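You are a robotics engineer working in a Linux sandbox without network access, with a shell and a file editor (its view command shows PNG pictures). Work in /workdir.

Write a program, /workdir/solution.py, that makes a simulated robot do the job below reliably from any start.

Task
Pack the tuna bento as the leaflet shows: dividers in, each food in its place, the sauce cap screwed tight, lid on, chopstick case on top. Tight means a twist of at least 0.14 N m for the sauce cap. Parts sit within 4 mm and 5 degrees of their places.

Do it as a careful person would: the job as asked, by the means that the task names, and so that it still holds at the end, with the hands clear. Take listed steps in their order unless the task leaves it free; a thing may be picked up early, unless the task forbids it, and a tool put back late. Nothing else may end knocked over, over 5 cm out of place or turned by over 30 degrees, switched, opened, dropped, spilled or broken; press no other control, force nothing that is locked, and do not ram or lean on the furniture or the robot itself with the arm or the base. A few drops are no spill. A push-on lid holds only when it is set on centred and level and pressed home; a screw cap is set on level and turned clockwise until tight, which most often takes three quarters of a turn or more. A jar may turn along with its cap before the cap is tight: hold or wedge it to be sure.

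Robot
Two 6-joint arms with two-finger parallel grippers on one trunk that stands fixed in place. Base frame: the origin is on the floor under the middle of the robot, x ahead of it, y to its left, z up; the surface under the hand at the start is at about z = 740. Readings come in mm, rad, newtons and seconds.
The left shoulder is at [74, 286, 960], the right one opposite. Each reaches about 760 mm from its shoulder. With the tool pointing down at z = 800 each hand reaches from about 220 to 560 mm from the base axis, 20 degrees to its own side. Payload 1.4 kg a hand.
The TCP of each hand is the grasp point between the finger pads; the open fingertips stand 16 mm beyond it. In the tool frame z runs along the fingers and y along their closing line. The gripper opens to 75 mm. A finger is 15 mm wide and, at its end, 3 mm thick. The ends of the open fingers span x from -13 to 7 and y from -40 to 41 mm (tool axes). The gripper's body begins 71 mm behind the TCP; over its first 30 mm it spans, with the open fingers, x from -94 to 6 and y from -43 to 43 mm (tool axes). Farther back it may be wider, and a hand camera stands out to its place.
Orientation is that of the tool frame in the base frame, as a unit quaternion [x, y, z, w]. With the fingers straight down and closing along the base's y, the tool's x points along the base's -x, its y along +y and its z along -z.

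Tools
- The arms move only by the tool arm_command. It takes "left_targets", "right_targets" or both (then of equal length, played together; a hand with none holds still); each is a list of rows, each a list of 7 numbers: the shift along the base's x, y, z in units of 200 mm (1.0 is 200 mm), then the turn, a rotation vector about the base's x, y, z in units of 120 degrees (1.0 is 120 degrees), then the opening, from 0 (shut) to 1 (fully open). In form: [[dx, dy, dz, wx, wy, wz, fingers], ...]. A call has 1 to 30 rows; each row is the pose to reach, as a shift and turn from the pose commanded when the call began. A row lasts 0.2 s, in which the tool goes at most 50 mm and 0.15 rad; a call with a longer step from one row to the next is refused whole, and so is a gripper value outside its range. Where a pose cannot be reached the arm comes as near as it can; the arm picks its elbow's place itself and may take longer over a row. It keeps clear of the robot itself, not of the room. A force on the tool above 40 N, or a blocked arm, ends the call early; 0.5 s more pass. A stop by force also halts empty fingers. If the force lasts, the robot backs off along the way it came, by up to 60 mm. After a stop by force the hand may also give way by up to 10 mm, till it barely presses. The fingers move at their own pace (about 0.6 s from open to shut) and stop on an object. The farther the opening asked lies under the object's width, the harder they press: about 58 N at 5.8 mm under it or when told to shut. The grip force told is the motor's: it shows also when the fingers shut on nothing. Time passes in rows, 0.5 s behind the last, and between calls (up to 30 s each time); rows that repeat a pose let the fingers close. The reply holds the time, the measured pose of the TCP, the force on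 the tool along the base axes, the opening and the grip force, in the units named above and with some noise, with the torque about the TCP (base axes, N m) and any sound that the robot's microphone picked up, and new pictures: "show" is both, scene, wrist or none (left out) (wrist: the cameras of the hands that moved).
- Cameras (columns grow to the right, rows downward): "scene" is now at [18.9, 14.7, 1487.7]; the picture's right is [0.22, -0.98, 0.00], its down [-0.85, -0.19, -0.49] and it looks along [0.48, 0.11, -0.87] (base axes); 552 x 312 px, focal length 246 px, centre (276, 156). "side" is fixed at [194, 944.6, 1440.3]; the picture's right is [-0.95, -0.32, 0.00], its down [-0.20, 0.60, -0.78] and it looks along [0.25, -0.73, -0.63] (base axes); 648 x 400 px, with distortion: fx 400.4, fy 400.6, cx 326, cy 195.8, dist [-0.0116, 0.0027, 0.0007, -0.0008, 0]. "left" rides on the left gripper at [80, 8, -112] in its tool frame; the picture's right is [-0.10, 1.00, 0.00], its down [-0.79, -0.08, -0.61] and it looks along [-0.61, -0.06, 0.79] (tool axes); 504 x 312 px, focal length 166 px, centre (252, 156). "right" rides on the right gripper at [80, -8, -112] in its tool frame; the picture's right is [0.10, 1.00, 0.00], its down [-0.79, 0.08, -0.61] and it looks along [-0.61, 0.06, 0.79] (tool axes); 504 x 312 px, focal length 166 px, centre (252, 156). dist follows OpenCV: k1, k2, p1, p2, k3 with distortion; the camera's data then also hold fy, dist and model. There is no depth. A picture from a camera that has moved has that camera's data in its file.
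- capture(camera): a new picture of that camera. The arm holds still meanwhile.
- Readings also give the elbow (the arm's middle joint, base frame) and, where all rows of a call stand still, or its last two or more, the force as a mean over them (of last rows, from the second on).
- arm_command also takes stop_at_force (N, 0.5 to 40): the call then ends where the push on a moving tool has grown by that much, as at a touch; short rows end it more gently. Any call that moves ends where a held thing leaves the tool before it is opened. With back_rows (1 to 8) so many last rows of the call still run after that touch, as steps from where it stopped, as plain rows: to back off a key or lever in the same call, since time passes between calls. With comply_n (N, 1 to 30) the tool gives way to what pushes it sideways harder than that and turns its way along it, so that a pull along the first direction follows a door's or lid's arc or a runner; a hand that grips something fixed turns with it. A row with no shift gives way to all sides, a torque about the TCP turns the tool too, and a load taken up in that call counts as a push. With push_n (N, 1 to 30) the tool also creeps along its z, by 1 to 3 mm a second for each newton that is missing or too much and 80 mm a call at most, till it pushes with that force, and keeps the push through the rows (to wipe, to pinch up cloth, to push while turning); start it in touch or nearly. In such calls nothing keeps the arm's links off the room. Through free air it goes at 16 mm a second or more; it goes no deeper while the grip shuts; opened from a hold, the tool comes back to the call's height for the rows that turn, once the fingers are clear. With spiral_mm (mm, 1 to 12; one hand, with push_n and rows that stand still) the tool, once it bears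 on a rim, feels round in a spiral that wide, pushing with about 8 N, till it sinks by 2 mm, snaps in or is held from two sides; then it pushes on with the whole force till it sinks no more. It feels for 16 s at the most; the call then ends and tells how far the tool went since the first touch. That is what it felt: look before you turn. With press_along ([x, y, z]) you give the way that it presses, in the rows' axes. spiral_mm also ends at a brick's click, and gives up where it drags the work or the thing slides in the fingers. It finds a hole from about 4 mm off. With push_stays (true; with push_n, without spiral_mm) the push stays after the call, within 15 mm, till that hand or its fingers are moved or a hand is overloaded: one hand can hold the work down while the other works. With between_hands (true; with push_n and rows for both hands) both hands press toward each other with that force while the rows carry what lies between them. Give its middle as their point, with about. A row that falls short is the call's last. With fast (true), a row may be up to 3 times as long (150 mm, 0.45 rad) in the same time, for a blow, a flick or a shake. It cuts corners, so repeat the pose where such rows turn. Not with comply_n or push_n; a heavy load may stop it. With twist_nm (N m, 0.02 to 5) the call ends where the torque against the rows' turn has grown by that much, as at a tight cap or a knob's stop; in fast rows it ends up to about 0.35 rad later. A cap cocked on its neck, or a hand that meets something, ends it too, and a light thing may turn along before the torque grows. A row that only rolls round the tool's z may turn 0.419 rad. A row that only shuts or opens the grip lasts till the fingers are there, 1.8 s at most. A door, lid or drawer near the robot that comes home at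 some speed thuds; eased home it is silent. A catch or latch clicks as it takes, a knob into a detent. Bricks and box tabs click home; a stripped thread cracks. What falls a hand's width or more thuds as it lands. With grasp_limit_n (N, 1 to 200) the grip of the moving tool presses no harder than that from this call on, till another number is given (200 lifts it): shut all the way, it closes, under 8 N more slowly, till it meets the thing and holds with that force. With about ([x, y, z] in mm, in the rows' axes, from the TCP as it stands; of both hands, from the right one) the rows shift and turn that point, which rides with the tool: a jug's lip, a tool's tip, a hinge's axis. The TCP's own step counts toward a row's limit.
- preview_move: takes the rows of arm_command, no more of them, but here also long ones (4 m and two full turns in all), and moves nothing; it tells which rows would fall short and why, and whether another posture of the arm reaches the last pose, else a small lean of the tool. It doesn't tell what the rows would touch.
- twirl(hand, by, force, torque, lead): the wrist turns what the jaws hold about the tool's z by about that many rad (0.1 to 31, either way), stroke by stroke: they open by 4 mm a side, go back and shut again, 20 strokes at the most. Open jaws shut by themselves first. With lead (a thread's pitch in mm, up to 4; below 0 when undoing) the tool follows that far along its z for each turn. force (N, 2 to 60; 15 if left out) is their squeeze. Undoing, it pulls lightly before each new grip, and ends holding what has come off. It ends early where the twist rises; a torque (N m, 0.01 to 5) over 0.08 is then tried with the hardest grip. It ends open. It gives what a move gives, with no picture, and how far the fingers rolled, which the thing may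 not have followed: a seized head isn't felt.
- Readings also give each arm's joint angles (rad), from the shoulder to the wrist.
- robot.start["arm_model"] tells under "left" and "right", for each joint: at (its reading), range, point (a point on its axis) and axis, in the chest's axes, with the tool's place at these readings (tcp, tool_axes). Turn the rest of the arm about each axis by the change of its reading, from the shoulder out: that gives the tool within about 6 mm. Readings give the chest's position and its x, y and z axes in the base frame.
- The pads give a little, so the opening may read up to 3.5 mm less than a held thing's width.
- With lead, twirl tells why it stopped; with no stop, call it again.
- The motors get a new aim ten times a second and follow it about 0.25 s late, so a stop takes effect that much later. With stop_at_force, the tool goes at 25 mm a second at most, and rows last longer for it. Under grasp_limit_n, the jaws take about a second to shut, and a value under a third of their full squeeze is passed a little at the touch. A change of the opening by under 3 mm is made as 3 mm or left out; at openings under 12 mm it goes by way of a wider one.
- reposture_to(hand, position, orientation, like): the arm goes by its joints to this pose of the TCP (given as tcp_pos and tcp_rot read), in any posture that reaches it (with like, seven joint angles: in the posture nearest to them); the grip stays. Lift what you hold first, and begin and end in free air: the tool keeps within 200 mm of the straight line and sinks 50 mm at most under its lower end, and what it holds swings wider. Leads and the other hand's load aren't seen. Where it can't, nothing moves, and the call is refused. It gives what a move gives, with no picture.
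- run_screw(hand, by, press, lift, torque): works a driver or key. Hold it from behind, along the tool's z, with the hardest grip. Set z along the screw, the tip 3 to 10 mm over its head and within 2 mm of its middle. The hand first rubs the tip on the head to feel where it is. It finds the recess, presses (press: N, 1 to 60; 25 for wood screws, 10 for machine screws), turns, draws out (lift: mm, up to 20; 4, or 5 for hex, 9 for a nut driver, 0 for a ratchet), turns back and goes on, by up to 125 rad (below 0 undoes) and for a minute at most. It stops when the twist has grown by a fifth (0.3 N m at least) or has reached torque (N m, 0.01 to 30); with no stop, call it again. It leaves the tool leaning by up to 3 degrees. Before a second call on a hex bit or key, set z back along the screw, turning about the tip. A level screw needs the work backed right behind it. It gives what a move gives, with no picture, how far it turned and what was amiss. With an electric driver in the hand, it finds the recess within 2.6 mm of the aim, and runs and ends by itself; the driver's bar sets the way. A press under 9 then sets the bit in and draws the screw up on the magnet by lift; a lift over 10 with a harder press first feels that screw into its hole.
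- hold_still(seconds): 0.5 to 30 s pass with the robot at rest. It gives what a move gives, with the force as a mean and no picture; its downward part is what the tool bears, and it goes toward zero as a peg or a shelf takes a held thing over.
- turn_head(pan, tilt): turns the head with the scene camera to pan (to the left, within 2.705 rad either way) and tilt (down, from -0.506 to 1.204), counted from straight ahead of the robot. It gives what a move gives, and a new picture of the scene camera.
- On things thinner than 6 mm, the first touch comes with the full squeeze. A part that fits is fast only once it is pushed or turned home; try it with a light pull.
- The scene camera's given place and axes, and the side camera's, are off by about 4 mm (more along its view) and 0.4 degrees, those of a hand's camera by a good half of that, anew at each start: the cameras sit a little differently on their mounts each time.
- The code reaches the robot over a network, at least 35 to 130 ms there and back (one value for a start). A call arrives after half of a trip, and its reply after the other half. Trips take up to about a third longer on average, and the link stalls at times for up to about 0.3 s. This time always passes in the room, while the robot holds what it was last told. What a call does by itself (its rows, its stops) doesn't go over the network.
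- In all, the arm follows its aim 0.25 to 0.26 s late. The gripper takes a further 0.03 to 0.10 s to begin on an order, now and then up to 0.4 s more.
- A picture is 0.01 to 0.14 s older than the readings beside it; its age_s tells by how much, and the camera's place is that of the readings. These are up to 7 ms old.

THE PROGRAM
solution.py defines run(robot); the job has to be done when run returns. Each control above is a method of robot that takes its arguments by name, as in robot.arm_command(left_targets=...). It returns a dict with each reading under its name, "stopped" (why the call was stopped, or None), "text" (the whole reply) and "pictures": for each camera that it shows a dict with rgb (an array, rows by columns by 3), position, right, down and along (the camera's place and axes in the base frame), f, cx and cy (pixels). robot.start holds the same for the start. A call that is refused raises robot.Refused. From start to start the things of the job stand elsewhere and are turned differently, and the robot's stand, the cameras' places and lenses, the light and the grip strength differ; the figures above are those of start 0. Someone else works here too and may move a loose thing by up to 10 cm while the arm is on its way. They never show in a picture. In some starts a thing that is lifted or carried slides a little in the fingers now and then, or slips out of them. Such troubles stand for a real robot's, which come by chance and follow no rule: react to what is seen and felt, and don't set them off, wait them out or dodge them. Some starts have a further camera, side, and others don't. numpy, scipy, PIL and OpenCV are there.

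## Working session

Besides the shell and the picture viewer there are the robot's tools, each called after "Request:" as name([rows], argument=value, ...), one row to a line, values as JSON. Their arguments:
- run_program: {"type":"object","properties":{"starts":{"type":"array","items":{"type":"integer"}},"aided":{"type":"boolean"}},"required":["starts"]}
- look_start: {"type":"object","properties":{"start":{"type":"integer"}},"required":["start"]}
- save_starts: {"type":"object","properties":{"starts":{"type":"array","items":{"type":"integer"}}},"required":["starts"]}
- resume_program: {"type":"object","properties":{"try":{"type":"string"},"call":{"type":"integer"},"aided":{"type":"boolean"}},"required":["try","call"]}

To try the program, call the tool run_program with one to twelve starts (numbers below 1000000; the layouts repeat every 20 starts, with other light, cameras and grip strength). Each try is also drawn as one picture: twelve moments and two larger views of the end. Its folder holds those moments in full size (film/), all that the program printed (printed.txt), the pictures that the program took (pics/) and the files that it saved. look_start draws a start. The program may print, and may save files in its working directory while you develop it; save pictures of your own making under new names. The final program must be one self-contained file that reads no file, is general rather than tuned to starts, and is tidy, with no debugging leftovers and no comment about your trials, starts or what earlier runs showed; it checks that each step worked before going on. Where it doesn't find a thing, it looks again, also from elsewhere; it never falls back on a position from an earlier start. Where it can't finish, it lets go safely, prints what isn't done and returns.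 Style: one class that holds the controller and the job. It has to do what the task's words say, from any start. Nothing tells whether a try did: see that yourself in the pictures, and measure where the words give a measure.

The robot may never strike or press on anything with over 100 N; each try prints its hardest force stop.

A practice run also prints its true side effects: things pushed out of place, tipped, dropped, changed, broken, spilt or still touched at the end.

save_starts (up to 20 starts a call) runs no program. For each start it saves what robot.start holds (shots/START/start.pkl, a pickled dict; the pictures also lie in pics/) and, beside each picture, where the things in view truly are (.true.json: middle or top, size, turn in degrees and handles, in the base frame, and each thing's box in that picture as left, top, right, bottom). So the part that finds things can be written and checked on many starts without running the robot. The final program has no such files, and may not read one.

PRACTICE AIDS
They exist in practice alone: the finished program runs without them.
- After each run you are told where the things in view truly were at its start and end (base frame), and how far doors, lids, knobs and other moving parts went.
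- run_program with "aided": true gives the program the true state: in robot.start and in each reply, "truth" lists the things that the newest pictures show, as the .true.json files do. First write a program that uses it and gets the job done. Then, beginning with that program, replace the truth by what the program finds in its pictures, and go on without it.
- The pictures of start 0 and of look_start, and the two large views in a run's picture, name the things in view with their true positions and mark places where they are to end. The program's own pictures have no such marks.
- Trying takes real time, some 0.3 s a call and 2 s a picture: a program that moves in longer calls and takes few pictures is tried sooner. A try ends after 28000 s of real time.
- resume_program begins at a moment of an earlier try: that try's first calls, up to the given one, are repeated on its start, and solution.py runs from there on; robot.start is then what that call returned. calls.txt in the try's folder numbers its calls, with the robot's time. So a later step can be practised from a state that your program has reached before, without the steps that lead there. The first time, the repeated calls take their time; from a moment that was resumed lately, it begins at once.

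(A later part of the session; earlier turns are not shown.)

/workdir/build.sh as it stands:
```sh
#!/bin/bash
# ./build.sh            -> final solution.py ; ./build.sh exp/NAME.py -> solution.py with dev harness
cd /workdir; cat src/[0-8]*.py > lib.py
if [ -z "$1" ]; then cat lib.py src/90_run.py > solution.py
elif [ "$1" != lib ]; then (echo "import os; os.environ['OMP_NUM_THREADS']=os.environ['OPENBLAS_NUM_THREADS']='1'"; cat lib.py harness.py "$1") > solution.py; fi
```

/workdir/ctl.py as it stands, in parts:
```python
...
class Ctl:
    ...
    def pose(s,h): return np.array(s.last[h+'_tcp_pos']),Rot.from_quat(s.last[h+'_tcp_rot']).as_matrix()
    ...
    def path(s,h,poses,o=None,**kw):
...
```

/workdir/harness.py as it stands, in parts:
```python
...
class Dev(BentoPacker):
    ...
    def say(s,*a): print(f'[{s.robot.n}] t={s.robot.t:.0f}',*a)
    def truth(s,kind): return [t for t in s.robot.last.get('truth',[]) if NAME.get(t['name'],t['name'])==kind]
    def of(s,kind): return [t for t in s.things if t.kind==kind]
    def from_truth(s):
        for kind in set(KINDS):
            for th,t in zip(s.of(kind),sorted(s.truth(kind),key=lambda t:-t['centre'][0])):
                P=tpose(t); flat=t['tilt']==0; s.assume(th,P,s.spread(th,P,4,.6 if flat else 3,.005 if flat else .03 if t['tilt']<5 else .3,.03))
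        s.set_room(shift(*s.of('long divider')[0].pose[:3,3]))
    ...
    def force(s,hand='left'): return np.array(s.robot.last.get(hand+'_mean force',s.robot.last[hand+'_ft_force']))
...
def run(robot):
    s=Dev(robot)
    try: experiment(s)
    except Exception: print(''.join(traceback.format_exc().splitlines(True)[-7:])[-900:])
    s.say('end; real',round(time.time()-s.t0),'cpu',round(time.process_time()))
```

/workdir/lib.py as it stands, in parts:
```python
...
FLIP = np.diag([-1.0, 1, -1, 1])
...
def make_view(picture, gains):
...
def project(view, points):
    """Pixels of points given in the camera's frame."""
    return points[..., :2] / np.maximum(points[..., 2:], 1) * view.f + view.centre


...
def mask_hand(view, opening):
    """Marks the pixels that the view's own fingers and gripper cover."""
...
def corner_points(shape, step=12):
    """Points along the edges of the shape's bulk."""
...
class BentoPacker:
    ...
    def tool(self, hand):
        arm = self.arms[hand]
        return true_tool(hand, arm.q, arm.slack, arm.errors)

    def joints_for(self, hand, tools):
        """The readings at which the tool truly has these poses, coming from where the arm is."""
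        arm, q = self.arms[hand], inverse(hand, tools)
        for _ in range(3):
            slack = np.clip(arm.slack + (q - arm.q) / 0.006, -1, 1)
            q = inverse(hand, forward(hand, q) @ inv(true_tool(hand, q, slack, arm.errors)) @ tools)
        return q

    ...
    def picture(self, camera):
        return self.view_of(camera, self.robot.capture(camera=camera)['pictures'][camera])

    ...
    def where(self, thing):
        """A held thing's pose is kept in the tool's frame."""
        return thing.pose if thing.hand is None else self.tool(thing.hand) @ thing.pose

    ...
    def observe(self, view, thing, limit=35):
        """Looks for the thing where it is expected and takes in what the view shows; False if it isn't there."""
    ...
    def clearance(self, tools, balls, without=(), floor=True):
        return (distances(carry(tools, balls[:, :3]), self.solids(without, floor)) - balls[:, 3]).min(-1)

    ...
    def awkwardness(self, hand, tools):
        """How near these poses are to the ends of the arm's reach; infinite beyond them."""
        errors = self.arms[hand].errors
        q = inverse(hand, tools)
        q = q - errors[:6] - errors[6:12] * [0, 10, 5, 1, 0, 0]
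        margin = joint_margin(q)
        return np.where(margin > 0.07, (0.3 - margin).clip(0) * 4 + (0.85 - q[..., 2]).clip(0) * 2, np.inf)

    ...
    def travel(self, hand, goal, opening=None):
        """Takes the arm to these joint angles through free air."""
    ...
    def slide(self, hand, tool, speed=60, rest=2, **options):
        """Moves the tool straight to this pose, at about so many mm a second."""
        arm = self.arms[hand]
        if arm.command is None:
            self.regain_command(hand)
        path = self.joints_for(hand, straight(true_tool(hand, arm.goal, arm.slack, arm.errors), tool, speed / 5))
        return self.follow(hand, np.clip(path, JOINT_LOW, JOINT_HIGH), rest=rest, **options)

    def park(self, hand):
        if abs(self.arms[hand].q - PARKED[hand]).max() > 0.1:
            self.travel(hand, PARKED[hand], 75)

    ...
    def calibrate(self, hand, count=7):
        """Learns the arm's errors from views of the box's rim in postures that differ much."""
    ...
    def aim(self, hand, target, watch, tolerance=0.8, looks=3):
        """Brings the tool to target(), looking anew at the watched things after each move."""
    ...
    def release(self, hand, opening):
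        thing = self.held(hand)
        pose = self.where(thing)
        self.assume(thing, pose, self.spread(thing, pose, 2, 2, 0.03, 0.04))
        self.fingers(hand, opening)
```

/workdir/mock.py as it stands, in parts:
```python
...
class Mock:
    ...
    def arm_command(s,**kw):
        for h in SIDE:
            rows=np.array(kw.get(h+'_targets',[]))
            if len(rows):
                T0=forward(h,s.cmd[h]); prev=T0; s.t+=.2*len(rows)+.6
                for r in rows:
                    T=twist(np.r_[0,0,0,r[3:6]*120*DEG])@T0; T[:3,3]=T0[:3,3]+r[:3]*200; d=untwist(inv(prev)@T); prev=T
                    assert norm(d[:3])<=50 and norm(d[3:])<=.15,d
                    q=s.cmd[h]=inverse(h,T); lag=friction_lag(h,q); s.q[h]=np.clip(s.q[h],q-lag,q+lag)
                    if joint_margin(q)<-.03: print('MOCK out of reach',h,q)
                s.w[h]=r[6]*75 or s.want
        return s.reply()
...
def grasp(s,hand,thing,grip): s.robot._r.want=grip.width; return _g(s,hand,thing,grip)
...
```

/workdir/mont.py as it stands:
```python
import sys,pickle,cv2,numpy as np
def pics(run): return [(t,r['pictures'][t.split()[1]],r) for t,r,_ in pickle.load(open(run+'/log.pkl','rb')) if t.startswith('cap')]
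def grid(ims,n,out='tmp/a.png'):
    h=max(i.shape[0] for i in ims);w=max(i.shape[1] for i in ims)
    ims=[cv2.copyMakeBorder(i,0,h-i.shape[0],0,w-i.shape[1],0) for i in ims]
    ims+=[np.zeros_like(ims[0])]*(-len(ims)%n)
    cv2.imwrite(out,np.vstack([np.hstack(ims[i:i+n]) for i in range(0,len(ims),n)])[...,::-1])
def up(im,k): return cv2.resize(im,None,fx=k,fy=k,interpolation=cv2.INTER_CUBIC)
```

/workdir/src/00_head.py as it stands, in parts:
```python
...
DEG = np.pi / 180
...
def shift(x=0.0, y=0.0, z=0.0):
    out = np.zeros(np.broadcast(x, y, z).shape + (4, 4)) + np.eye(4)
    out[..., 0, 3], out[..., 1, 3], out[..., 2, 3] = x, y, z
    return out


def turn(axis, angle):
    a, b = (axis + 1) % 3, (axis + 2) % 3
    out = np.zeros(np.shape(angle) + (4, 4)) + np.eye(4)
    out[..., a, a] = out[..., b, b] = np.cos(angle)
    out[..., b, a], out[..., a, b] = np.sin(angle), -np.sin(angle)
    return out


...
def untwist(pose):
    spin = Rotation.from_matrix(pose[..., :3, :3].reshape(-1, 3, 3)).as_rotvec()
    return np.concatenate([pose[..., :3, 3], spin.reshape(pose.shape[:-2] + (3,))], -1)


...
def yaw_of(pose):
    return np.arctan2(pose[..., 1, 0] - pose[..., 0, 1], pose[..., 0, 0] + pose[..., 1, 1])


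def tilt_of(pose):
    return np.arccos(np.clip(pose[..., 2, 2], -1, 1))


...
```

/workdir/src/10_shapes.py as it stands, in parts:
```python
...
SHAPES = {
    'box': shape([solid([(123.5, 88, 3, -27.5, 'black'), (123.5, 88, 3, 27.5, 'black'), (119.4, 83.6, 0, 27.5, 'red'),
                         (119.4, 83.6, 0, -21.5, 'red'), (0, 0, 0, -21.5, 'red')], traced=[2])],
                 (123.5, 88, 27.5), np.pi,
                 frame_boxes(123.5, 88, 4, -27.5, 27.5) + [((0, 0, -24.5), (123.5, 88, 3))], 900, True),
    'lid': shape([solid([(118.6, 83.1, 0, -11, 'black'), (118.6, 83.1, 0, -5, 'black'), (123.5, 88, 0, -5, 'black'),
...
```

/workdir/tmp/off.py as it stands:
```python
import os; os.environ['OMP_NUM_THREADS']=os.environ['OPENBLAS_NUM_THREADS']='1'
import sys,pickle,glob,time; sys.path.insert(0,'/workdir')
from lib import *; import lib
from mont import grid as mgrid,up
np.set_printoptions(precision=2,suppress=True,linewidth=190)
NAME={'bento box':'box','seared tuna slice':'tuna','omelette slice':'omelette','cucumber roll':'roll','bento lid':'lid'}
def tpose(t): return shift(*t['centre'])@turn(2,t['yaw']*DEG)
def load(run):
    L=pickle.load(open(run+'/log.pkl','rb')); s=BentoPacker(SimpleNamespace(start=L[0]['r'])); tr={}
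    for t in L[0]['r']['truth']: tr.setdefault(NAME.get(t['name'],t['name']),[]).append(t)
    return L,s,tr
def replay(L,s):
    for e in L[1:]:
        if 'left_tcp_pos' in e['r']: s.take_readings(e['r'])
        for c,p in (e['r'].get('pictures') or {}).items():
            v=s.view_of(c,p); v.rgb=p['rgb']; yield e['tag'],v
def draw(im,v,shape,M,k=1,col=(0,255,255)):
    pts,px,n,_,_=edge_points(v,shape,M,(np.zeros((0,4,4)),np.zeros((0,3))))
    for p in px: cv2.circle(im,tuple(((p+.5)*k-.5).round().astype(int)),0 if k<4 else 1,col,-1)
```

```bash
cd /workdir; sed -i "s/if joint_margin(q)<-.03: print('MOCK out of reach',h,q)/assert joint_margin(q)>-.03,('out of reach',h,q)/" mock.py
cat > exp/e1.py <<'E'
def move_box(s):
    h='left'; box=s.box
    G=np.array([turn(2,a)@shift(0,-85.8,20)@turn(2,f)@turn(0,0)@FLIP@shift(2) for a in(0,np.pi) for f in(0,np.pi)])
    goals=np.array([shift(x,y,777.5)@turn(2,yaw_of(box.pose)+a) for x in(460,470) for y in(100,140,170,200) for a in(.6,-.6)])
    pts=corner_points(box.shape); goals=goals[s.clearance(goals,np.c_[pts,0*pts[:,0]],[box],False)>8]
    c=s.awkwardness(h,box.pose@G)[:,None]+s.awkwardness(h,goals[None]@G[:,None]); i,j=np.unravel_index(c.argmin(),c.shape); s.say('grip',i,goals[j][:3,3],c.min())
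    grip=SimpleNamespace(pose=G[i],width=4.2,force=200,wobble=(.03,.03,.01))
    s.travel(h,s.joints_for(h,box.pose@grip.pose@shift(z=-45)),30)
    s.aim(h,lambda:box.pose@grip.pose@shift(z=-45),[box]); s.slide(h,box.pose@grip.pose); s.aim(h,lambda:box.pose@grip.pose,[box])
    s.say('grasp',s.grasp(h,box,grip),s.arms[h].width,s.force()); 
    if box.hand:
        s.observe(s.picture(h),box); z0=s.tool(h)[2,3]
        s.slide(h,shift(z=60)@s.tool(h)); s.say('lifted',s.tool(h)[2,3]-z0,s.force()); s.observe(s.picture(h),box); s.say('box tilt',tilt_of(s.where(box))/DEG)
        s.slide(h,shift(z=60)@goals[j]@inv(box.pose)); s.observe(s.picture(h),box)
        s.slide(h,goals[j]@inv(box.pose)); s.observe(s.picture(h),box); s.say('down',s.where(box)[:3,3],s.force())
        s.release(h,30)
    s.slide(h,shift(z=60)@s.tool(h)); s.observe(s.picture(h),box); s.say('box',box.pose[:3,3],yaw_of(box.pose)/DEG)
def divider(s,th,seat,offsets):
    h='left'; box=s.box
    G=np.array([shift(x,0,13)@turn(2,f)@FLIP@shift(2) for x,f in offsets]); seats=np.array([seat,seat@turn(2,np.pi)])
    c=s.awkwardness(h,th.pose@G)[:,None]+s.awkwardness(h,box.pose@seats[None]@G[:,None]); i,j=np.unravel_index(c.argmin(),c.shape); s.say('grip',i,j,c.min()); seat=seats[j]
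    grip=SimpleNamespace(pose=G[i],width=5,force=200,wobble=(.02,.02,.01))
    s.travel(h,s.joints_for(h,th.pose@grip.pose@shift(z=-35)),30)
    s.aim(h,lambda:th.pose@grip.pose@shift(z=-35),[th]); s.slide(h,th.pose@grip.pose); s.aim(h,lambda:th.pose@grip.pose,[th])
    s.say('grasp',s.grasp(h,th,grip),s.arms[h].width); s.observe(s.picture(h),th)
    s.slide(h,shift(z=55)@s.tool(h)); s.observe(s.picture(h),th); s.say('in hand',untwist(th.pose@grip.pose)*U)
    at=lambda z:box.pose@shift(z=z)@seat@inv(th.pose)
    s.travel(h,s.joints_for(h,at(62))); s.aim(h,lambda:at(56),[box],.5); s.slide(h,at(44),20); s.aim(h,lambda:at(44),[box],.5)
    for z in(38,32,26,20,14,8,2,-4,-10):
        s.slide(h,at(z),15); s.observe(s.picture(h),box); s.say(z,untwist(inv(box.pose@seat)@s.where(th))*U,s.force())
    s.slide(h,at(0),15); s.release(h,16); s.slide(h,shift(z=60)@s.tool(h)); s.observe(s.picture(h),box); s.say(s.truth(th.kind),s.truth('box'))
def experiment(s):
    s.from_truth(); h='left'; s.park('right'); s.calibrate(h); s.say('cal',s.arms[h].errors[:6]/DEG); s.quiet=True
    if s.box.pose[1,3]<200: return move_box(s)
    divider(s,s.of('long divider')[0],shift(z=-4.5),[(0,0),(0,np.pi)])
    divider(s,s.of('short divider')[0],shift(40.2,0,-4.5)@turn(2,np.pi/2),[(20,0),(-20,np.pi)])
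E
./build.sh exp/e1.py; python mock.py 1 4 | cut -c1-150 | grep -v "^\[.*\] t=[0-9]* -\?[0-9]"
```

```text
[17] t=37 cal [0. 0. 0. 0. 0. 0.]
[17] t=37 grip 0 0 0.0
[24] t=50 grasp True 5
[27] t=52 in hand [-0.1  0.  -0.   0.   0.   0. ]
[55] t=89 [{'name': 'long divider', 'centre': [343.0, 170.0, 767.0], 'size': [235.0, 5.0, 34.0], 'yaw': -90.0, 'tilt': 0.0, 'foot_top_z': [750.0, 784.
[55] t=89 grip 0 1 0.0
[62] t=102 grasp True 5
[65] t=104 in hand [-0.1  0.  -0.   0.   0.   0. ]
[96] t=142 [{'name': 'short divider', 'centre': [267.0, 170.0, 767.0], 'size': [164.0, 5.0, 34.0], 'yaw': -90.0, 'tilt': 0.0, 'foot_top_z': [750.0, 78
[96] t=142 end; real 1 cpu 2
== start 1: sim 142 s, cpu 1 s
[17] t=33 cal [0. 0. 0. 0. 0. 0.]
[17] t=33 grip 0 [460.  140.  777.5] 0.0
[22] t=43 grasp True 4.2 [0 0 0]
[24] t=45 lifted 60.05521656193275 [0 0 0]
[25] t=45 box tilt 0.0036228743636049525
[29] t=52 down [460.  140.1 777.5] [0 0 0]
[32] t=55 box [460.  140.1 777.5] -55.6225348920278
[32] t=55 end; real 1 cpu 2
== start 4: sim 56 s, cpu 1 s
```

Request:
run_program(starts=[21,41,24], aided=true)

```text
start 21: the program ran to its end; ended at 241 s after 187 calls; force stops 0; side effects: none; picture: runs/014_start21/film.png
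truly, at the start (base frame, mm): bento box middle [482.0, 255.0, 777.0], turned 80.0 degrees; long divider middle [343.0, 170.0, 767.0], turned -90.0 degrees; bento lid middle [364.0, 567.0, 761.0], turned -178.0 degrees; short divider middle [305.0, 170.0, 767.0], turned -90.0 degrees; short divider middle [267.0, 170.0, 767.0], turned -90.0 degrees; rice ball middle [608.0, -26.0, 754.0], turned 62.0 degrees; omelette slice middle [510.0, -155.0, 761.0], turned -90.0 degrees; cucumber roll middle [329.0, -116.0, 762.0], turned -41.0 degrees; rice ball middle [589.0, -168.0, 754.0], turned 172.0 degrees; omelette slice middle [396.0, -182.0, 761.0], turned -70.0 degrees; cucumber roll middle [460.0, -284.0, 757.0], turned 36.0 degrees; seared tuna slice middle [306.0, -287.0, 753.0], turned 54.0 degrees; seared tuna slice middle [430.0, -115.0, 758.0], turned -90.0 degrees; seared tuna slice middle [456.0, -175.0, 758.0], turned -3.0 degrees; bean cup middle [322.0, -199.0, 763.0], turned -81.0 degrees; ginger cup middle [280.0, -23.0, 763.0], turned -59.0 degrees
truly, at the end (base frame, mm): bento box middle [482.0, 255.0, 777.0], turned 80.0 degrees; long divider middle [482.0, 255.0, 777.0], turned 80.0 degrees; bento lid middle [364.0, 567.0, 761.0], turned -178.0 degrees; short divider middle [489.0, 295.0, 777.0], turned -10.0 degrees; short divider middle [267.0, 170.0, 767.0], turned -90.0 degrees; rice ball middle [608.0, -26.0, 754.0], turned 62.0 degrees; omelette slice middle [510.0, -155.0, 761.0], turned -90.0 degrees; cucumber roll middle [329.0, -116.0, 762.0], turned -41.0 degrees; rice ball middle [589.0, -168.0, 754.0], turned 172.0 degrees; omelette slice middle [396.0, -182.0, 761.0], turned -70.0 degrees; cucumber roll middle [460.0, -285.0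, 757.0], turned 37.0 degrees; seared tuna slice middle [306.0, -287.0, 753.0], turned 55.0 degrees; seared tuna slice middle [430.0, -115.0, 758.0], turned -90.0 degrees; seared tuna slice middle [456.0, -175.0, 758.0], turned -3.0 degrees; bean cup middle [322.0, -199.0, 763.0], turned -81.0 degrees; ginger cup middle [280.0, -23.0, 763.0], turned -59.0 degrees
8  0.1  0.1  0.1]
[29] t=56  see box  [ 1.1  0.7 -0.8  0.  -0.1 -0.1]
[29] t=56 cal [-0.1 -0.1  1.   1.8  1.1  0. ]
[29] t=56 grip 0 0 0.0
[36] t=66  see long divider  FAILED
[43] t=74  see long divider  FAILED
[44] t=76 grasp True 4.2
[45] t=76  see long divider held FAILED
[47] t=78  see long divider held FAILED
[47] t=78 in hand [-0.6  0.  -1.6  0.   0.4  0. ]
[88] t=131 38 [ 1.4  0.4 35.9 -0.  -0.4 -0.3] [0.7 0.6 2. ]
[90] t=132 32 [ 1.2 -0.4 34.5 -0.3 -0.4 -0.2] [0.3 1.  4.2]
[92] t=134 26 [ 1.3 -0.3 24.9 -0.1 -0.3 -0.2] [0.8 0.9 2.6]
[94] t=136 20 [ 1.2 -0.3 19.  -0.1 -0.3 -0.2] [0.5 0.9 2.6]
[96] t=137 14 [ 1.3 -0.3 13.1  0.  -0.3 -0.2] [0.5 0.8 3.1]
[98] t=139 8 [ 1.1 -0.3  6.9  0.  -0.3 -0.2] [0.3 0.9 2.2]
[100] t=140 2 [ 1.3 -0.3  4.1 -0.  -0.3 -0.1] [1.4 1.3 5.5]
[102] t=142 -4 [ 1.4 -0.3  3.9 -0.1 -0.3 -0.2] [-1.   0.9  8.2]
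[104] t=144 -10 [ 1.4 -0.3  3.5 -0.1 -0.3 -0.1] [-0.   0.9 10.9]
[108] t=149 [{'name': 'long divider', 'centre': [482.0, 254.0, 777.0], 'size': [235.0, 5.0, 34.0], 'yaw': 80.0, 'tilt': 0, 'foot_top_z': [760.0, 794.0]}] [{'name': 'bento box', 'centre': [482.0, 255.0, 777.0], 'size': [247.0, 176.0, 55.0], 'yaw': 80.0, 'tilt': 0, 'foot_top_z': [750.0, 805.0]}]
[108] t=149 grip 0 1 0.0
[116] t=164  see short divider  FAILED
[123] t=172  see short divider  FAILED
[124] t=173 grasp True 4.2
[125] t=173  see short divider held FAILED
[127] t=175  see short divider held FAILED
[127] t=175 in hand [ 0.   0.  -0.3  0.   0.1  0. ]
[167] t=222 38 [-1.4 -0.1 36.   0.1 -0.  -0.1] [1.5 0.  2.1]
[169] t=224 32 [-1.4  0.1 29.3  0.   0.  -0. ] [-1.4  0.3  1.5]
[171] t=226 26 [-1.3  0.2 24.5 -0.   0.1 -0.1] [0.3 0.3 2. ]
[173] t=227 20 [-0.3  0.3 18.8 -0.  -0.3 -0.1] [0.6 0.1 2.8]
[175] t=229 14 [-0.1  0.7 11.9  0.1 -0.1 -0.1] [0.9 0.8 2.3]
[177] t=230 8 [-0.2  0.5  6.2  0.1  0.  -0.2] [0.4 0.  2.1]
[179] t=232 2 [-0.1  0.5  3.5  0.2 -0.  -0.3] [1.5 0.2 4.5]
[181] t=233 -4 [-0.1  0.4  3.1  0.2  0.  -0.3] [1.7 0.2 5.6]
[183] t=235 -10 [-0.1  0.5  2.8  0.3  0.1 -0.3] [1.4 0.2 9.1]
[187] t=240 [{'name': 'short divider', 'centre': [489.0, 295.0, 777.0], 'size': [164.0, 5.0, 34.0], 'yaw': -10.0, 'tilt': 0, 'foot_top_z': [760.0, 794.0]}, {'name': 'short divider', 'centre': [267.0, 170.0, 767.0], 'size': [164.0, 5.0, 34.0], 'yaw': -90.0, 'tilt': 0, 'foot_top_z': [750.0, 784.0]}] [{'name': 'bento box', 'centre': [482.0, 255.0, 777.0], 'size': [247.0, 176.0, 55.0], 'yaw': 80.0, 'tilt': 0, 'foot_top_z': [750.0, 805.0]}]
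[187] t=240 end; real 299 cpu 4

start 41: the program ran to its end; ended at 214 s after 169 calls; force stops 0; side effects: none; picture: runs/014_start41/film.png
truly, at the start (base frame, mm): bento box middle [482.0, 255.0, 777.0], turned 80.0 degrees; long divider middle [343.0, 170.0, 767.0], turned -90.0 degrees; bento lid middle [364.0, 567.0, 761.0], turned -178.0 degrees; short divider middle [305.0, 170.0, 767.0], turned -90.0 degrees; short divider middle [267.0, 170.0, 767.0], turned -90.0 degrees; rice ball middle [608.0, -26.0, 754.0], turned 62.0 degrees; omelette slice middle [510.0, -155.0, 761.0], turned -90.0 degrees; cucumber roll middle [329.0, -116.0, 762.0], turned -41.0 degrees; rice ball middle [589.0, -168.0, 754.0], turned 172.0 degrees; omelette slice middle [396.0, -182.0, 761.0], turned -70.0 degrees; cucumber roll middle [460.0, -284.0, 757.0], turned 36.0 degrees; seared tuna slice middle [306.0, -287.0, 753.0], turned 54.0 degrees; seared tuna slice middle [430.0, -115.0, 758.0], turned -90.0 degrees; seared tuna slice middle [456.0, -175.0, 758.0], turned -3.0 degrees; bean cup middle [322.0, -199.0, 763.0], turned -81.0 degrees; ginger cup middle [280.0, -23.0, 763.0], turned -59.0 degrees
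truly, at the end (base frame, mm): bento box middle [482.0, 255.0, 777.0], turned 80.0 degrees; long divider middle [488.0, 257.0, 785.0], turned 69.0 degrees; bento lid middle [364.0, 567.0, 761.0], turned -178.0 degrees; short divider middle [488.0, 293.0, 811.0], turned -7.0 degrees; short divider middle [267.0, 170.0, 767.0], turned -90.0 degrees; rice ball middle [608.0, -26.0, 754.0], turned 62.0 degrees; omelette slice middle [510.0, -155.0, 761.0], turned -90.0 degrees; cucumber roll middle [329.0, -116.0, 762.0], turned -41.0 degrees; rice ball middle [589.0, -168.0, 754.0], turned 172.0 degrees; omelette slice middle [396.0, -182.0, 761.0], turned -70.0 degrees; cucumber roll middle [460.0, -285.0, 757.0], turned 36.0 degrees; seared tuna slice middle [306.0, -287.0, 753.0], turned 54.0 degrees; seared tuna slice middle [430.0, -115.0, 758.0], turned -90.0 degrees; seared tuna slice middle [456.0, -175.0, 758.0], turned -3.0 degrees; bean cup middle [322.0, -199.0, 763.0], turned -81.0 degrees; ginger cup middle [280.0, -23.0, 763.0], turned -59.0 degrees
0.9  0.6 -0.5  0.1  0.  -0.1]
[29] t=52 cal [-0.5  0.1  0.5  2.   1.   0.3]
[29] t=52 grip 0 0 0.0
[32] t=58  see long divider  FAILED
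[39] t=65  see long divider  FAILED
[40] t=67 grasp True 4.2
[41] t=67  see long divider held FAILED
[43] t=69  see long divider held FAILED
[43] t=69 in hand [-0.9  0.  -2.4  0.  -0.1  0. ]
[77] t=113 38 [ 1.1 -0.1 44.  -0.2  0.   0. ] [-0.9 -0.8  5.8]
[79] t=115 32 [ 0.9 -0.3 39.4 -0.3 -0.  -0. ] [-0.6 -1.1  6.2]
[81] t=116 26 [ 1.  -0.5 34.9 -0.4 -0.1 -0. ] [-0.4 -0.8  6.6]
[83] t=118 20 [ 1.3 -1.2 28.5 -0.4 -0.2 -0.1] [-0.2 -0.2  7.6]
[85] t=120 14 [ 1.3 -1.2 28.1 -0.5 -0.1 -0.1] [-2.2 -0.4 10.1]
[87] t=122 8 [ 1.2 -1.3 28.  -0.5 -0.1 -0.1] [-2.8  0.3 12.4]
[89] t=123 2 [ 1.1 -1.4 27.8 -0.5 -0.  -0. ] [-1.9  0.1 15.1]
[91] t=125 -4 [ 0.8 -1.4 27.5 -0.6  0.2  0. ] [-2.1  0.6 17.5]
[93] t=127 -10 [-0.4 -1.5 27.3 -0.8  0.8  0. ] [-1.4  1.  20.9]
[97] t=132 [{'name': 'long divider', 'centre': [487.0, 258.0, 799.0], 'size': [235.0, 5.0, 34.0], 'yaw': 78.0, 'tilt': 11, 'foot_top_z': [760.0, 839.0]}] [{'name': 'bento box', 'centre': [482.0, 255.0, 777.0], 'size': [247.0, 176.0, 55.0], 'yaw': 80.0, 'tilt': 0, 'foot_top_z': [750.0, 805.0]}]
[97] t=132 grip 0 1 0.0
[101] t=141  see short divider  FAILED
[104] t=144  see short divider  FAILED
[105] t=146 grasp True 4.3
[106] t=146  see short divider held FAILED
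[108] t=148  see short divider held FAILED
[108] t=148 in hand [-2.   0.  -0.2  0.  -0.3  0. ]
[149] t=195 38 [-0.9  0.6 38.8  0.1 -0.   0.1] [-0.2 -0.3  1.1]
[151] t=197 32 [-1.1  0.6 37.3  0.1  0.2  0.1] [-1.9 -0.3  5.9]
[153] t=198 26 [-1.2  0.6 37.1  0.   0.2  0.1] [ 0.1 -0.6  8.3]
[155] t=200 20 [-1.3  0.5 37.   0.   0.2  0.1] [ 1.6 -0.9 10.8]
[157] t=202 14 [-1.3  0.4 36.7  0.   0.3  0. ] [ 2.9 -0.8 13. ]
[159] t=204 8 [-1.5  0.1 36.5  0.   0.2  0. ] [ 5.4 -1.1 16.4]
[161] t=205 2 [-1.8  0.  36.3  0.   0.1  0. ] [ 5.4 -1.5 18.6]
[163] t=207 -4 [-1.9 -0.3 36.1  0.   0.1 -0. ] [ 4.8 -1.3 20.7]
[165] t=208 -10 [-1.9 -0.5 36.   0.   0.  -0. ] [ 3.6 -1.8 22.4]
[169] t=214 [{'name': 'short divider', 'centre': [488.0, 293.0, 811.0], 'size': [164.0, 5.0, 34.0], 'yaw': -7.0, 'tilt': 6, 'foot_top_z': [787.0, 836.0]}, {'name': 'short divider', 'centre': [267.0, 170.0, 767.0], 'size': [164.0, 5.0, 34.0], 'yaw': -90.0, 'tilt': 0, 'foot_top_z': [750.0, 784.0]}] [{'name': 'bento box', 'centre': [482.0, 255.0, 777.0], 'size': [247.0, 176.0, 55.0], 'yaw': 80.0, 'tilt': 0, 'foot_top_z': [750.0, 805.0]}]
[169] t=214 end; real 258 cpu 4

start 24: the program ran to its end; ended at 94 s after 70 calls; force stops 0; side effects: none; picture: runs/014_start24/film.png
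truly, at the start (base frame, mm): bento box middle [470.0, 20.0, 777.0], turned -90.0 degrees; long divider middle [343.0, 20.0, 767.0], turned -90.0 degrees; bento lid middle [344.0, 408.0, 761.0], turned 9.0 degrees; short divider middle [305.0, 20.0, 767.0], turned -90.0 degrees; short divider middle [267.0, 20.0, 767.0], turned -90.0 degrees; rice ball middle [601.0, -179.0, 754.0], turned 128.0 degrees; omelette slice middle [410.0, -382.0, 761.0], turned -42.0 degrees; cucumber roll middle [224.0, -105.0, 757.0], turned -155.0 degrees; rice ball middle [589.0, -266.0, 760.0], turned 82.0 degrees; omelette slice middle [541.0, -374.0, 761.0], turned 114.0 degrees; cucumber roll middle [271.0, -264.0, 762.0], turned 25.0 degrees; seared tuna slice middle [292.0, -363.0, 758.0], turned 40.0 degrees; seared tuna slice middle [430.0, -265.0, 758.0], turned -90.0 degrees; seared tuna slice middle [514.0, -289.0, 758.0], turned 47.0 degrees; bean cup middle [258.0, -167.0, 763.0], turned 153.0 degrees; ginger cup middle [340.0, -152.0, 763.0], turned 27.0 degrees
truly, at the end (base frame, mm): bento box middle [448.0, 146.0, 777.0], turned -55.0 degrees; long divider middle [341.0, 20.0, 767.0], turned -90.0 degrees; bento lid middle [344.0, 408.0, 761.0], turned 9.0 degrees; short divider middle [305.0, 20.0, 767.0], turned -90.0 degrees; short divider middle [267.0, 20.0, 767.0], turned -90.0 degrees; rice ball middle [601.0, -179.0, 754.0], turned 128.0 degrees; omelette slice middle [410.0, -382.0, 761.0], turned -42.0 degrees; cucumber roll middle [224.0, -105.0, 757.0], turned -155.0 degrees; rice ball middle [589.0, -266.0, 760.0], turned 82.0 degrees; omelette slice middle [541.0, -374.0, 761.0], turned 114.0 degrees; cucumber roll middle [271.0, -264.0,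 762.0], turned 25.0 degrees; seared tuna slice middle [292.0, -363.0, 758.0], turned 40.0 degrees; seared tuna slice middle [430.0, -265.0, 758.0], turned -90.0 degrees; seared tuna slice middle [514.0, -289.0, 758.0], turned 47.0 degrees; bean cup middle [258.0, -167.0, 763.0], turned 153.0 degrees; ginger cup middle [340.0, -152.0, 763.0], turned 27.0 degrees
[5] t=8  see box  [ 12.7 -19.6  -3.2  -1.   -0.4  -3.3]
[7] t=12  see box  [ 0.9 -6.9 -9.5 -1.5  1.1 -0.1]
[8] t=14.6 arm_command {'left hand out of reach, approached as far as the arm can': "row 10 (row 10: the arm would meet the robot's body; short by 3.0 mm and 0.087 rad)"}
[10] t=16.4 arm_command {'left hand out of reach, approached as far as the arm can': "row 2 (row 2: the arm would meet the robot's body; short by 5.0 mm and 0.087 rad)"}
[12] t=17.9 arm_command {'left hand out of reach, approached as far as the arm can': "row 1 (row 1: the arm would meet the robot's body; short by 2.0 mm and 0.052 rad)"}
[14] t=19.4 arm_command {'left hand out of reach, approached as far as the arm can': "row 1 (row 1: the arm would meet the robot's body; short by 4.0 mm and 0.07 rad)"}
[16] t=21.0 arm_command {'left hand out of reach, approached as far as the arm can': "row 1 (row 1: the arm would meet the robot's body; short by 5.0 mm and 0.087 rad)"}
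[19] t=27  see box  [-1.7  1.8  1.2  0.3 -0.2  0.1]
[21] t=32  see box  [ 1.2  1.3  3.1  0.  -0.4  0.1]
[23] t=37  see box  [ 2.   1.6  2.8  0.2 -0.3 -0.3]
[25] t=40  see box  [ 2.   0.1  0.1 -0.1 -0.3 -0.1]
[26] t=44.6 arm_command {'left hand out of reach, approached as far as the arm can': "row 18 (row 18: the arm would meet the robot's body; short by 5.0 mm and 0.14 rad)"}
[28] t=46.4 arm_command {'left hand out of reach, approached as far as the arm can': "row 1 (row 1: the arm would meet the robot's body; short by 3.0 mm and 0.07 rad)"}
[30] t=47.9 arm_command {'left hand out of reach, approached as far as the arm can': "row 1 (row 1: the arm would meet the robot's body; short by 2.0 mm and 0.052 rad)"}
[33] t=52  see box  [-0.7  0.7  0.2 -0.   0.   0.1]
[33] t=52 cal [-0.2 -0.6 -0.1 -1.5  1.1  3.4]
[33] t=52 grip 0 [460.  140.  777.5] 0.0
[60] t=83 grasp True 4.8 [ 0.2 -1.2 -0.4]
[62] t=85 lifted 41.836078658404745 [-0.6  0.  -7.4]
[63] t=85 box tilt 3.3035175233813034
[67] t=90  see box held FAILED
[67] t=90 down [452.8 144.2 776.1] [ 0.  -2.   2.6]
[70] t=94 box [452.6 144.2 776.3] -55.0139949883104
[70] t=94 end; real 66 cpu 3
```

```bash
cd /workdir
cat > tmp/ob.py <<'E'
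from off import *
import json
def stream(path):
    f=open(path,'rb')
    while True:
        try: yield pickle.load(f)
        except Exception: return
def rundir(r): return sorted(glob.glob(f'runs/{r}*'))[0]
def pic(run,n,cam):
    j=json.load(open(f'{run}/pics/{n:03d}_{cam}.json')); j=j.get('camera',j); j['rgb']=cv2.imread(f'{run}/pics/{n:03d}_{cam}.png')[...,::-1].copy(); return j
def oview(run,o):
    rgb=cv2.imread(f"{run}/pics/{o['n']:03d}_{o['hand']}.png")[...,::-1].copy()
    v=make_view(dict(rgb=rgb,position=[0,0,0],right=[1,0,0],down=[0,1,0],along=[0,0,1],f=166.2,cx=252,cy=156),np.ones(3) if o['gains'] is None else o['gains']); v.hand=o['hand']; v.rgb=rgb; mask_hand(v,o['width']); return v
def show(run,o,k=2,crop=None,Ms=('M0','M1')):
    v=oview(run,o); im=up(v.rgb,k); sh=SHAPES[o['kind']]
    for M,c in zip(Ms,((0,0,255),(0,255,255))): draw(im,v,sh,o[M] if isinstance(M,str) else M,k,c)
    if crop:
        u,w=np.clip(project(v,o['M1'][:3,3]),crop,[504-crop,312-crop]).astype(int); im=im[(w-crop)*k:(w+crop)*k,(u-crop)*k:(u+crop)*k].copy()
    cv2.putText(im,f"{run[-6:]} {o['n']} {'ok' if o['ok'] else 'FAIL'}",(3,14),0,.5,(255,255,0),1); return im
E
cat > tmp/v1.py <<'E'
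from ob import *
r=rundir('014_start41'); O=list(stream(r+'/obs.pkl'))
mgrid([show(r,o) for o in O if o['n'] in(32,39,43)]+[show(r,o,Ms=()) for o in O if o['n'] in(75,85,97)][:3],2)
print([o['n'] for o in O])
for n,name,kw,rep in stream(rundir('014_start24')+'/calls.pkl'):
    if n in(1,2,3,8,26): print(n,name,rep['left_joint angles'],rep['left_tcp_pos'],rep['left_elbow'],rep['right_tcp_pos'])
E
python tmp/v1.py
```

```text
[ WARN:0@0.299] global loadsave.cpp:275 findDecoder imread_('runs/014_start41/pics/032_left.png'): can't open/read file: check file path/integrity
Traceback (most recent call last):
  File "/workdir/tmp/v1.py", line 3, in <module>
    mgrid([show(r,o) for o in O if o['n'] in(32,39,43)]+[show(r,o,Ms=()) for o in O if o['n'] in(75,85,97)][:3],2)
           ~~~~^^^^^
  File "/workdir/tmp/ob.py", line 15, in show
    v=oview(run,o); im=up(v.rgb,k); sh=SHAPES[o['kind']]
  File "/workdir/tmp/ob.py", line 12, in oview
    rgb=cv2.imread(f"{run}/pics/{o['n']:03d}_{o['hand']}.png")[...,::-1].copy()
        ~~~~~~~~~~~~~~~~~~~~~~~~~~~~~~~~~~~~~~~~~~~~~~~~~~~~~~^^^^^^^^^^
TypeError: 'NoneType' object is not subscriptable
```

View /workdir/tmp/a.png

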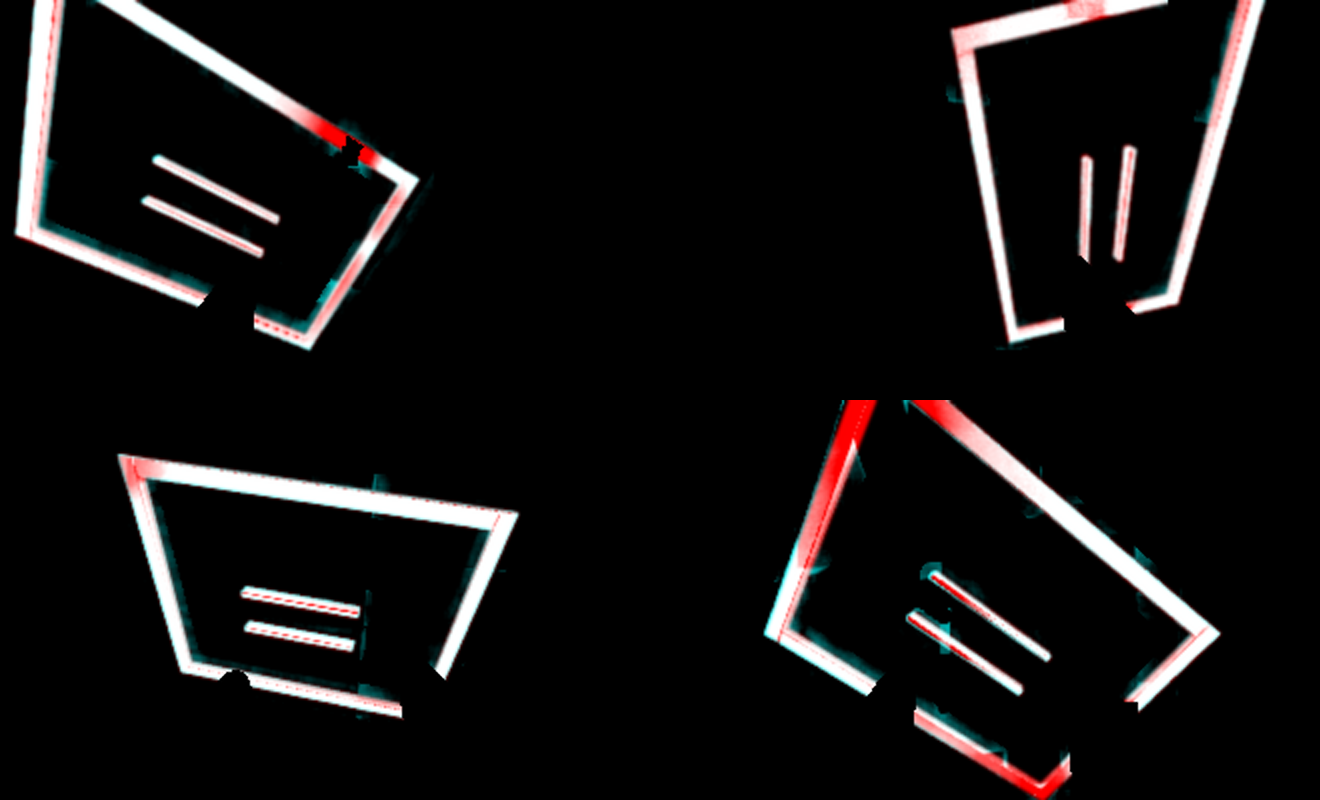

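```bash
cd /workdir; ls runs/014_start41/pics/*.png | xargs -n1 basename | tr '\n' ' ' | cut -c1-500; echo; sed -n 1,8p runs/014_start41/calls.txt; cd /workdir; python - <<'E'
import sys; sys.path.insert(0,'tmp')
from ob import *
print([o['n'] for o in stream('runs/014_start41/obs.pkl')])
for n,name,kw,rep in stream(rundir('014_start24')+'/calls.pkl'):
    if n in(1,2,3,8,26): print(n,name,rep['left_joint angles'],rep['left_tcp_pos'],rep['left_elbow'],rep['right_tcp_pos'])
E
```

```text
000_left.png 000_right.png 000_scene.png 000_side.png 006_left.png 016_left.png 018_left.png 021_left.png 023_left.png 033_left.png 035_left.png 039_left.png 047_left.png 050_left.png 052_left.png 063_left.png 068_left.png 077_left.png 084_left.png 091_left.png 093_left.png 095_left.png 097_left.png 100_left.png 102_left.png 104_left.png 106_left.png 109_left.png 111_left.png 116_left.png 121_left.png 124_left.png 126_left.png 129_left.png 138_left.png 145_left.png 151_left.png 159_left.png 166_

1 0.8 s reposture_to
2 4.0 s arm_command
3 4.8 s reposture_to
4 8.8 s arm_command
5 8.9 s capture
6 14.1 s arm_command
7 14.9 s reposture_to
8 15.9 s arm_command
[5, 13, 15, 17, 19, 27, 29, 32, 39, 41, 43, 51, 56, 63, 69, 75, 77, 79, 81, 83, 85, 87, 89, 91, 93, 97, 101, 104, 106, 108, 116, 122, 128, 135, 141, 147, 149, 151, 153, 155, 157, 159, 161, 163, 165, 169]
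1 reposture_to [0.833, 0.417, 0.0, 1.326, 1.391, 1.583, 0.817] [273.4, 20.7, 977.1] [144.9, 206.2, 1201.0] [296.3, -261.1, 976.1]
2 arm_command [0.833, 0.417, 0.0, 1.326, 1.391, 1.583, 0.817] [273.3, 20.6, 977.1] [144.9, 206.2, 1201.0] [279.8, -335.6, 1211.1]
3 reposture_to [0.833, 0.417, 0.0, 1.326, 1.391, 1.583, 0.817] [273.3, 20.6, 977.1] [144.9, 206.2, 1201.0] [279.8, -335.6, 1211.2]
8 arm_command [0.489, -0.791, 0.0, 2.337, 1.244, 1.656, 0.237] [166.5, 248.0, 971.4] [-88.0, 379.0, 1146.0] [279.3, -336.0, 1211.8]
26 arm_command [0.342, -0.449, 0.0, 2.334, 1.148, 1.496, -0.063] [187.8, 244.1, 935.9] [-29.1, 331.8, 1198.1] [279.1, -336.1, 1213.2]
```

```bash
cd /workdir; python - <<'E'
p='tmp/ob.py'; s=open(p).read()
s=s.replace("""def oview(run,o):
    rgb=cv2.imread(f"{run}/pics/{o['n']:03d}_{o['hand']}.png")[...,::-1].copy()""","""import functools
@functools.cache
def files(run,cam):
    F=sorted([f for f in glob.glob(f'{run}/pics/*_{cam}.png') if '/000_' not in f],key=lambda f:int(f.split('/')[-1].split('_')[0]))
    N=[n for n,name,kw,r in stream(run+'/calls.pkl') if kw.get('camera')==cam or (name=='turn_head' and cam=='scene')]
    return dict(zip(N[::-1],F[::-1]) if len(F)>len(N) else zip(N,F))
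def oview(run,o):
    rgb=cv2.imread(files(run,o['hand'])[o['n']])[...,::-1].copy()""")
open(p,'w').write(s)
E
sed -i '/^print/,$d' tmp/v1.py; python tmp/v1.py
```

```text
(no output)
```

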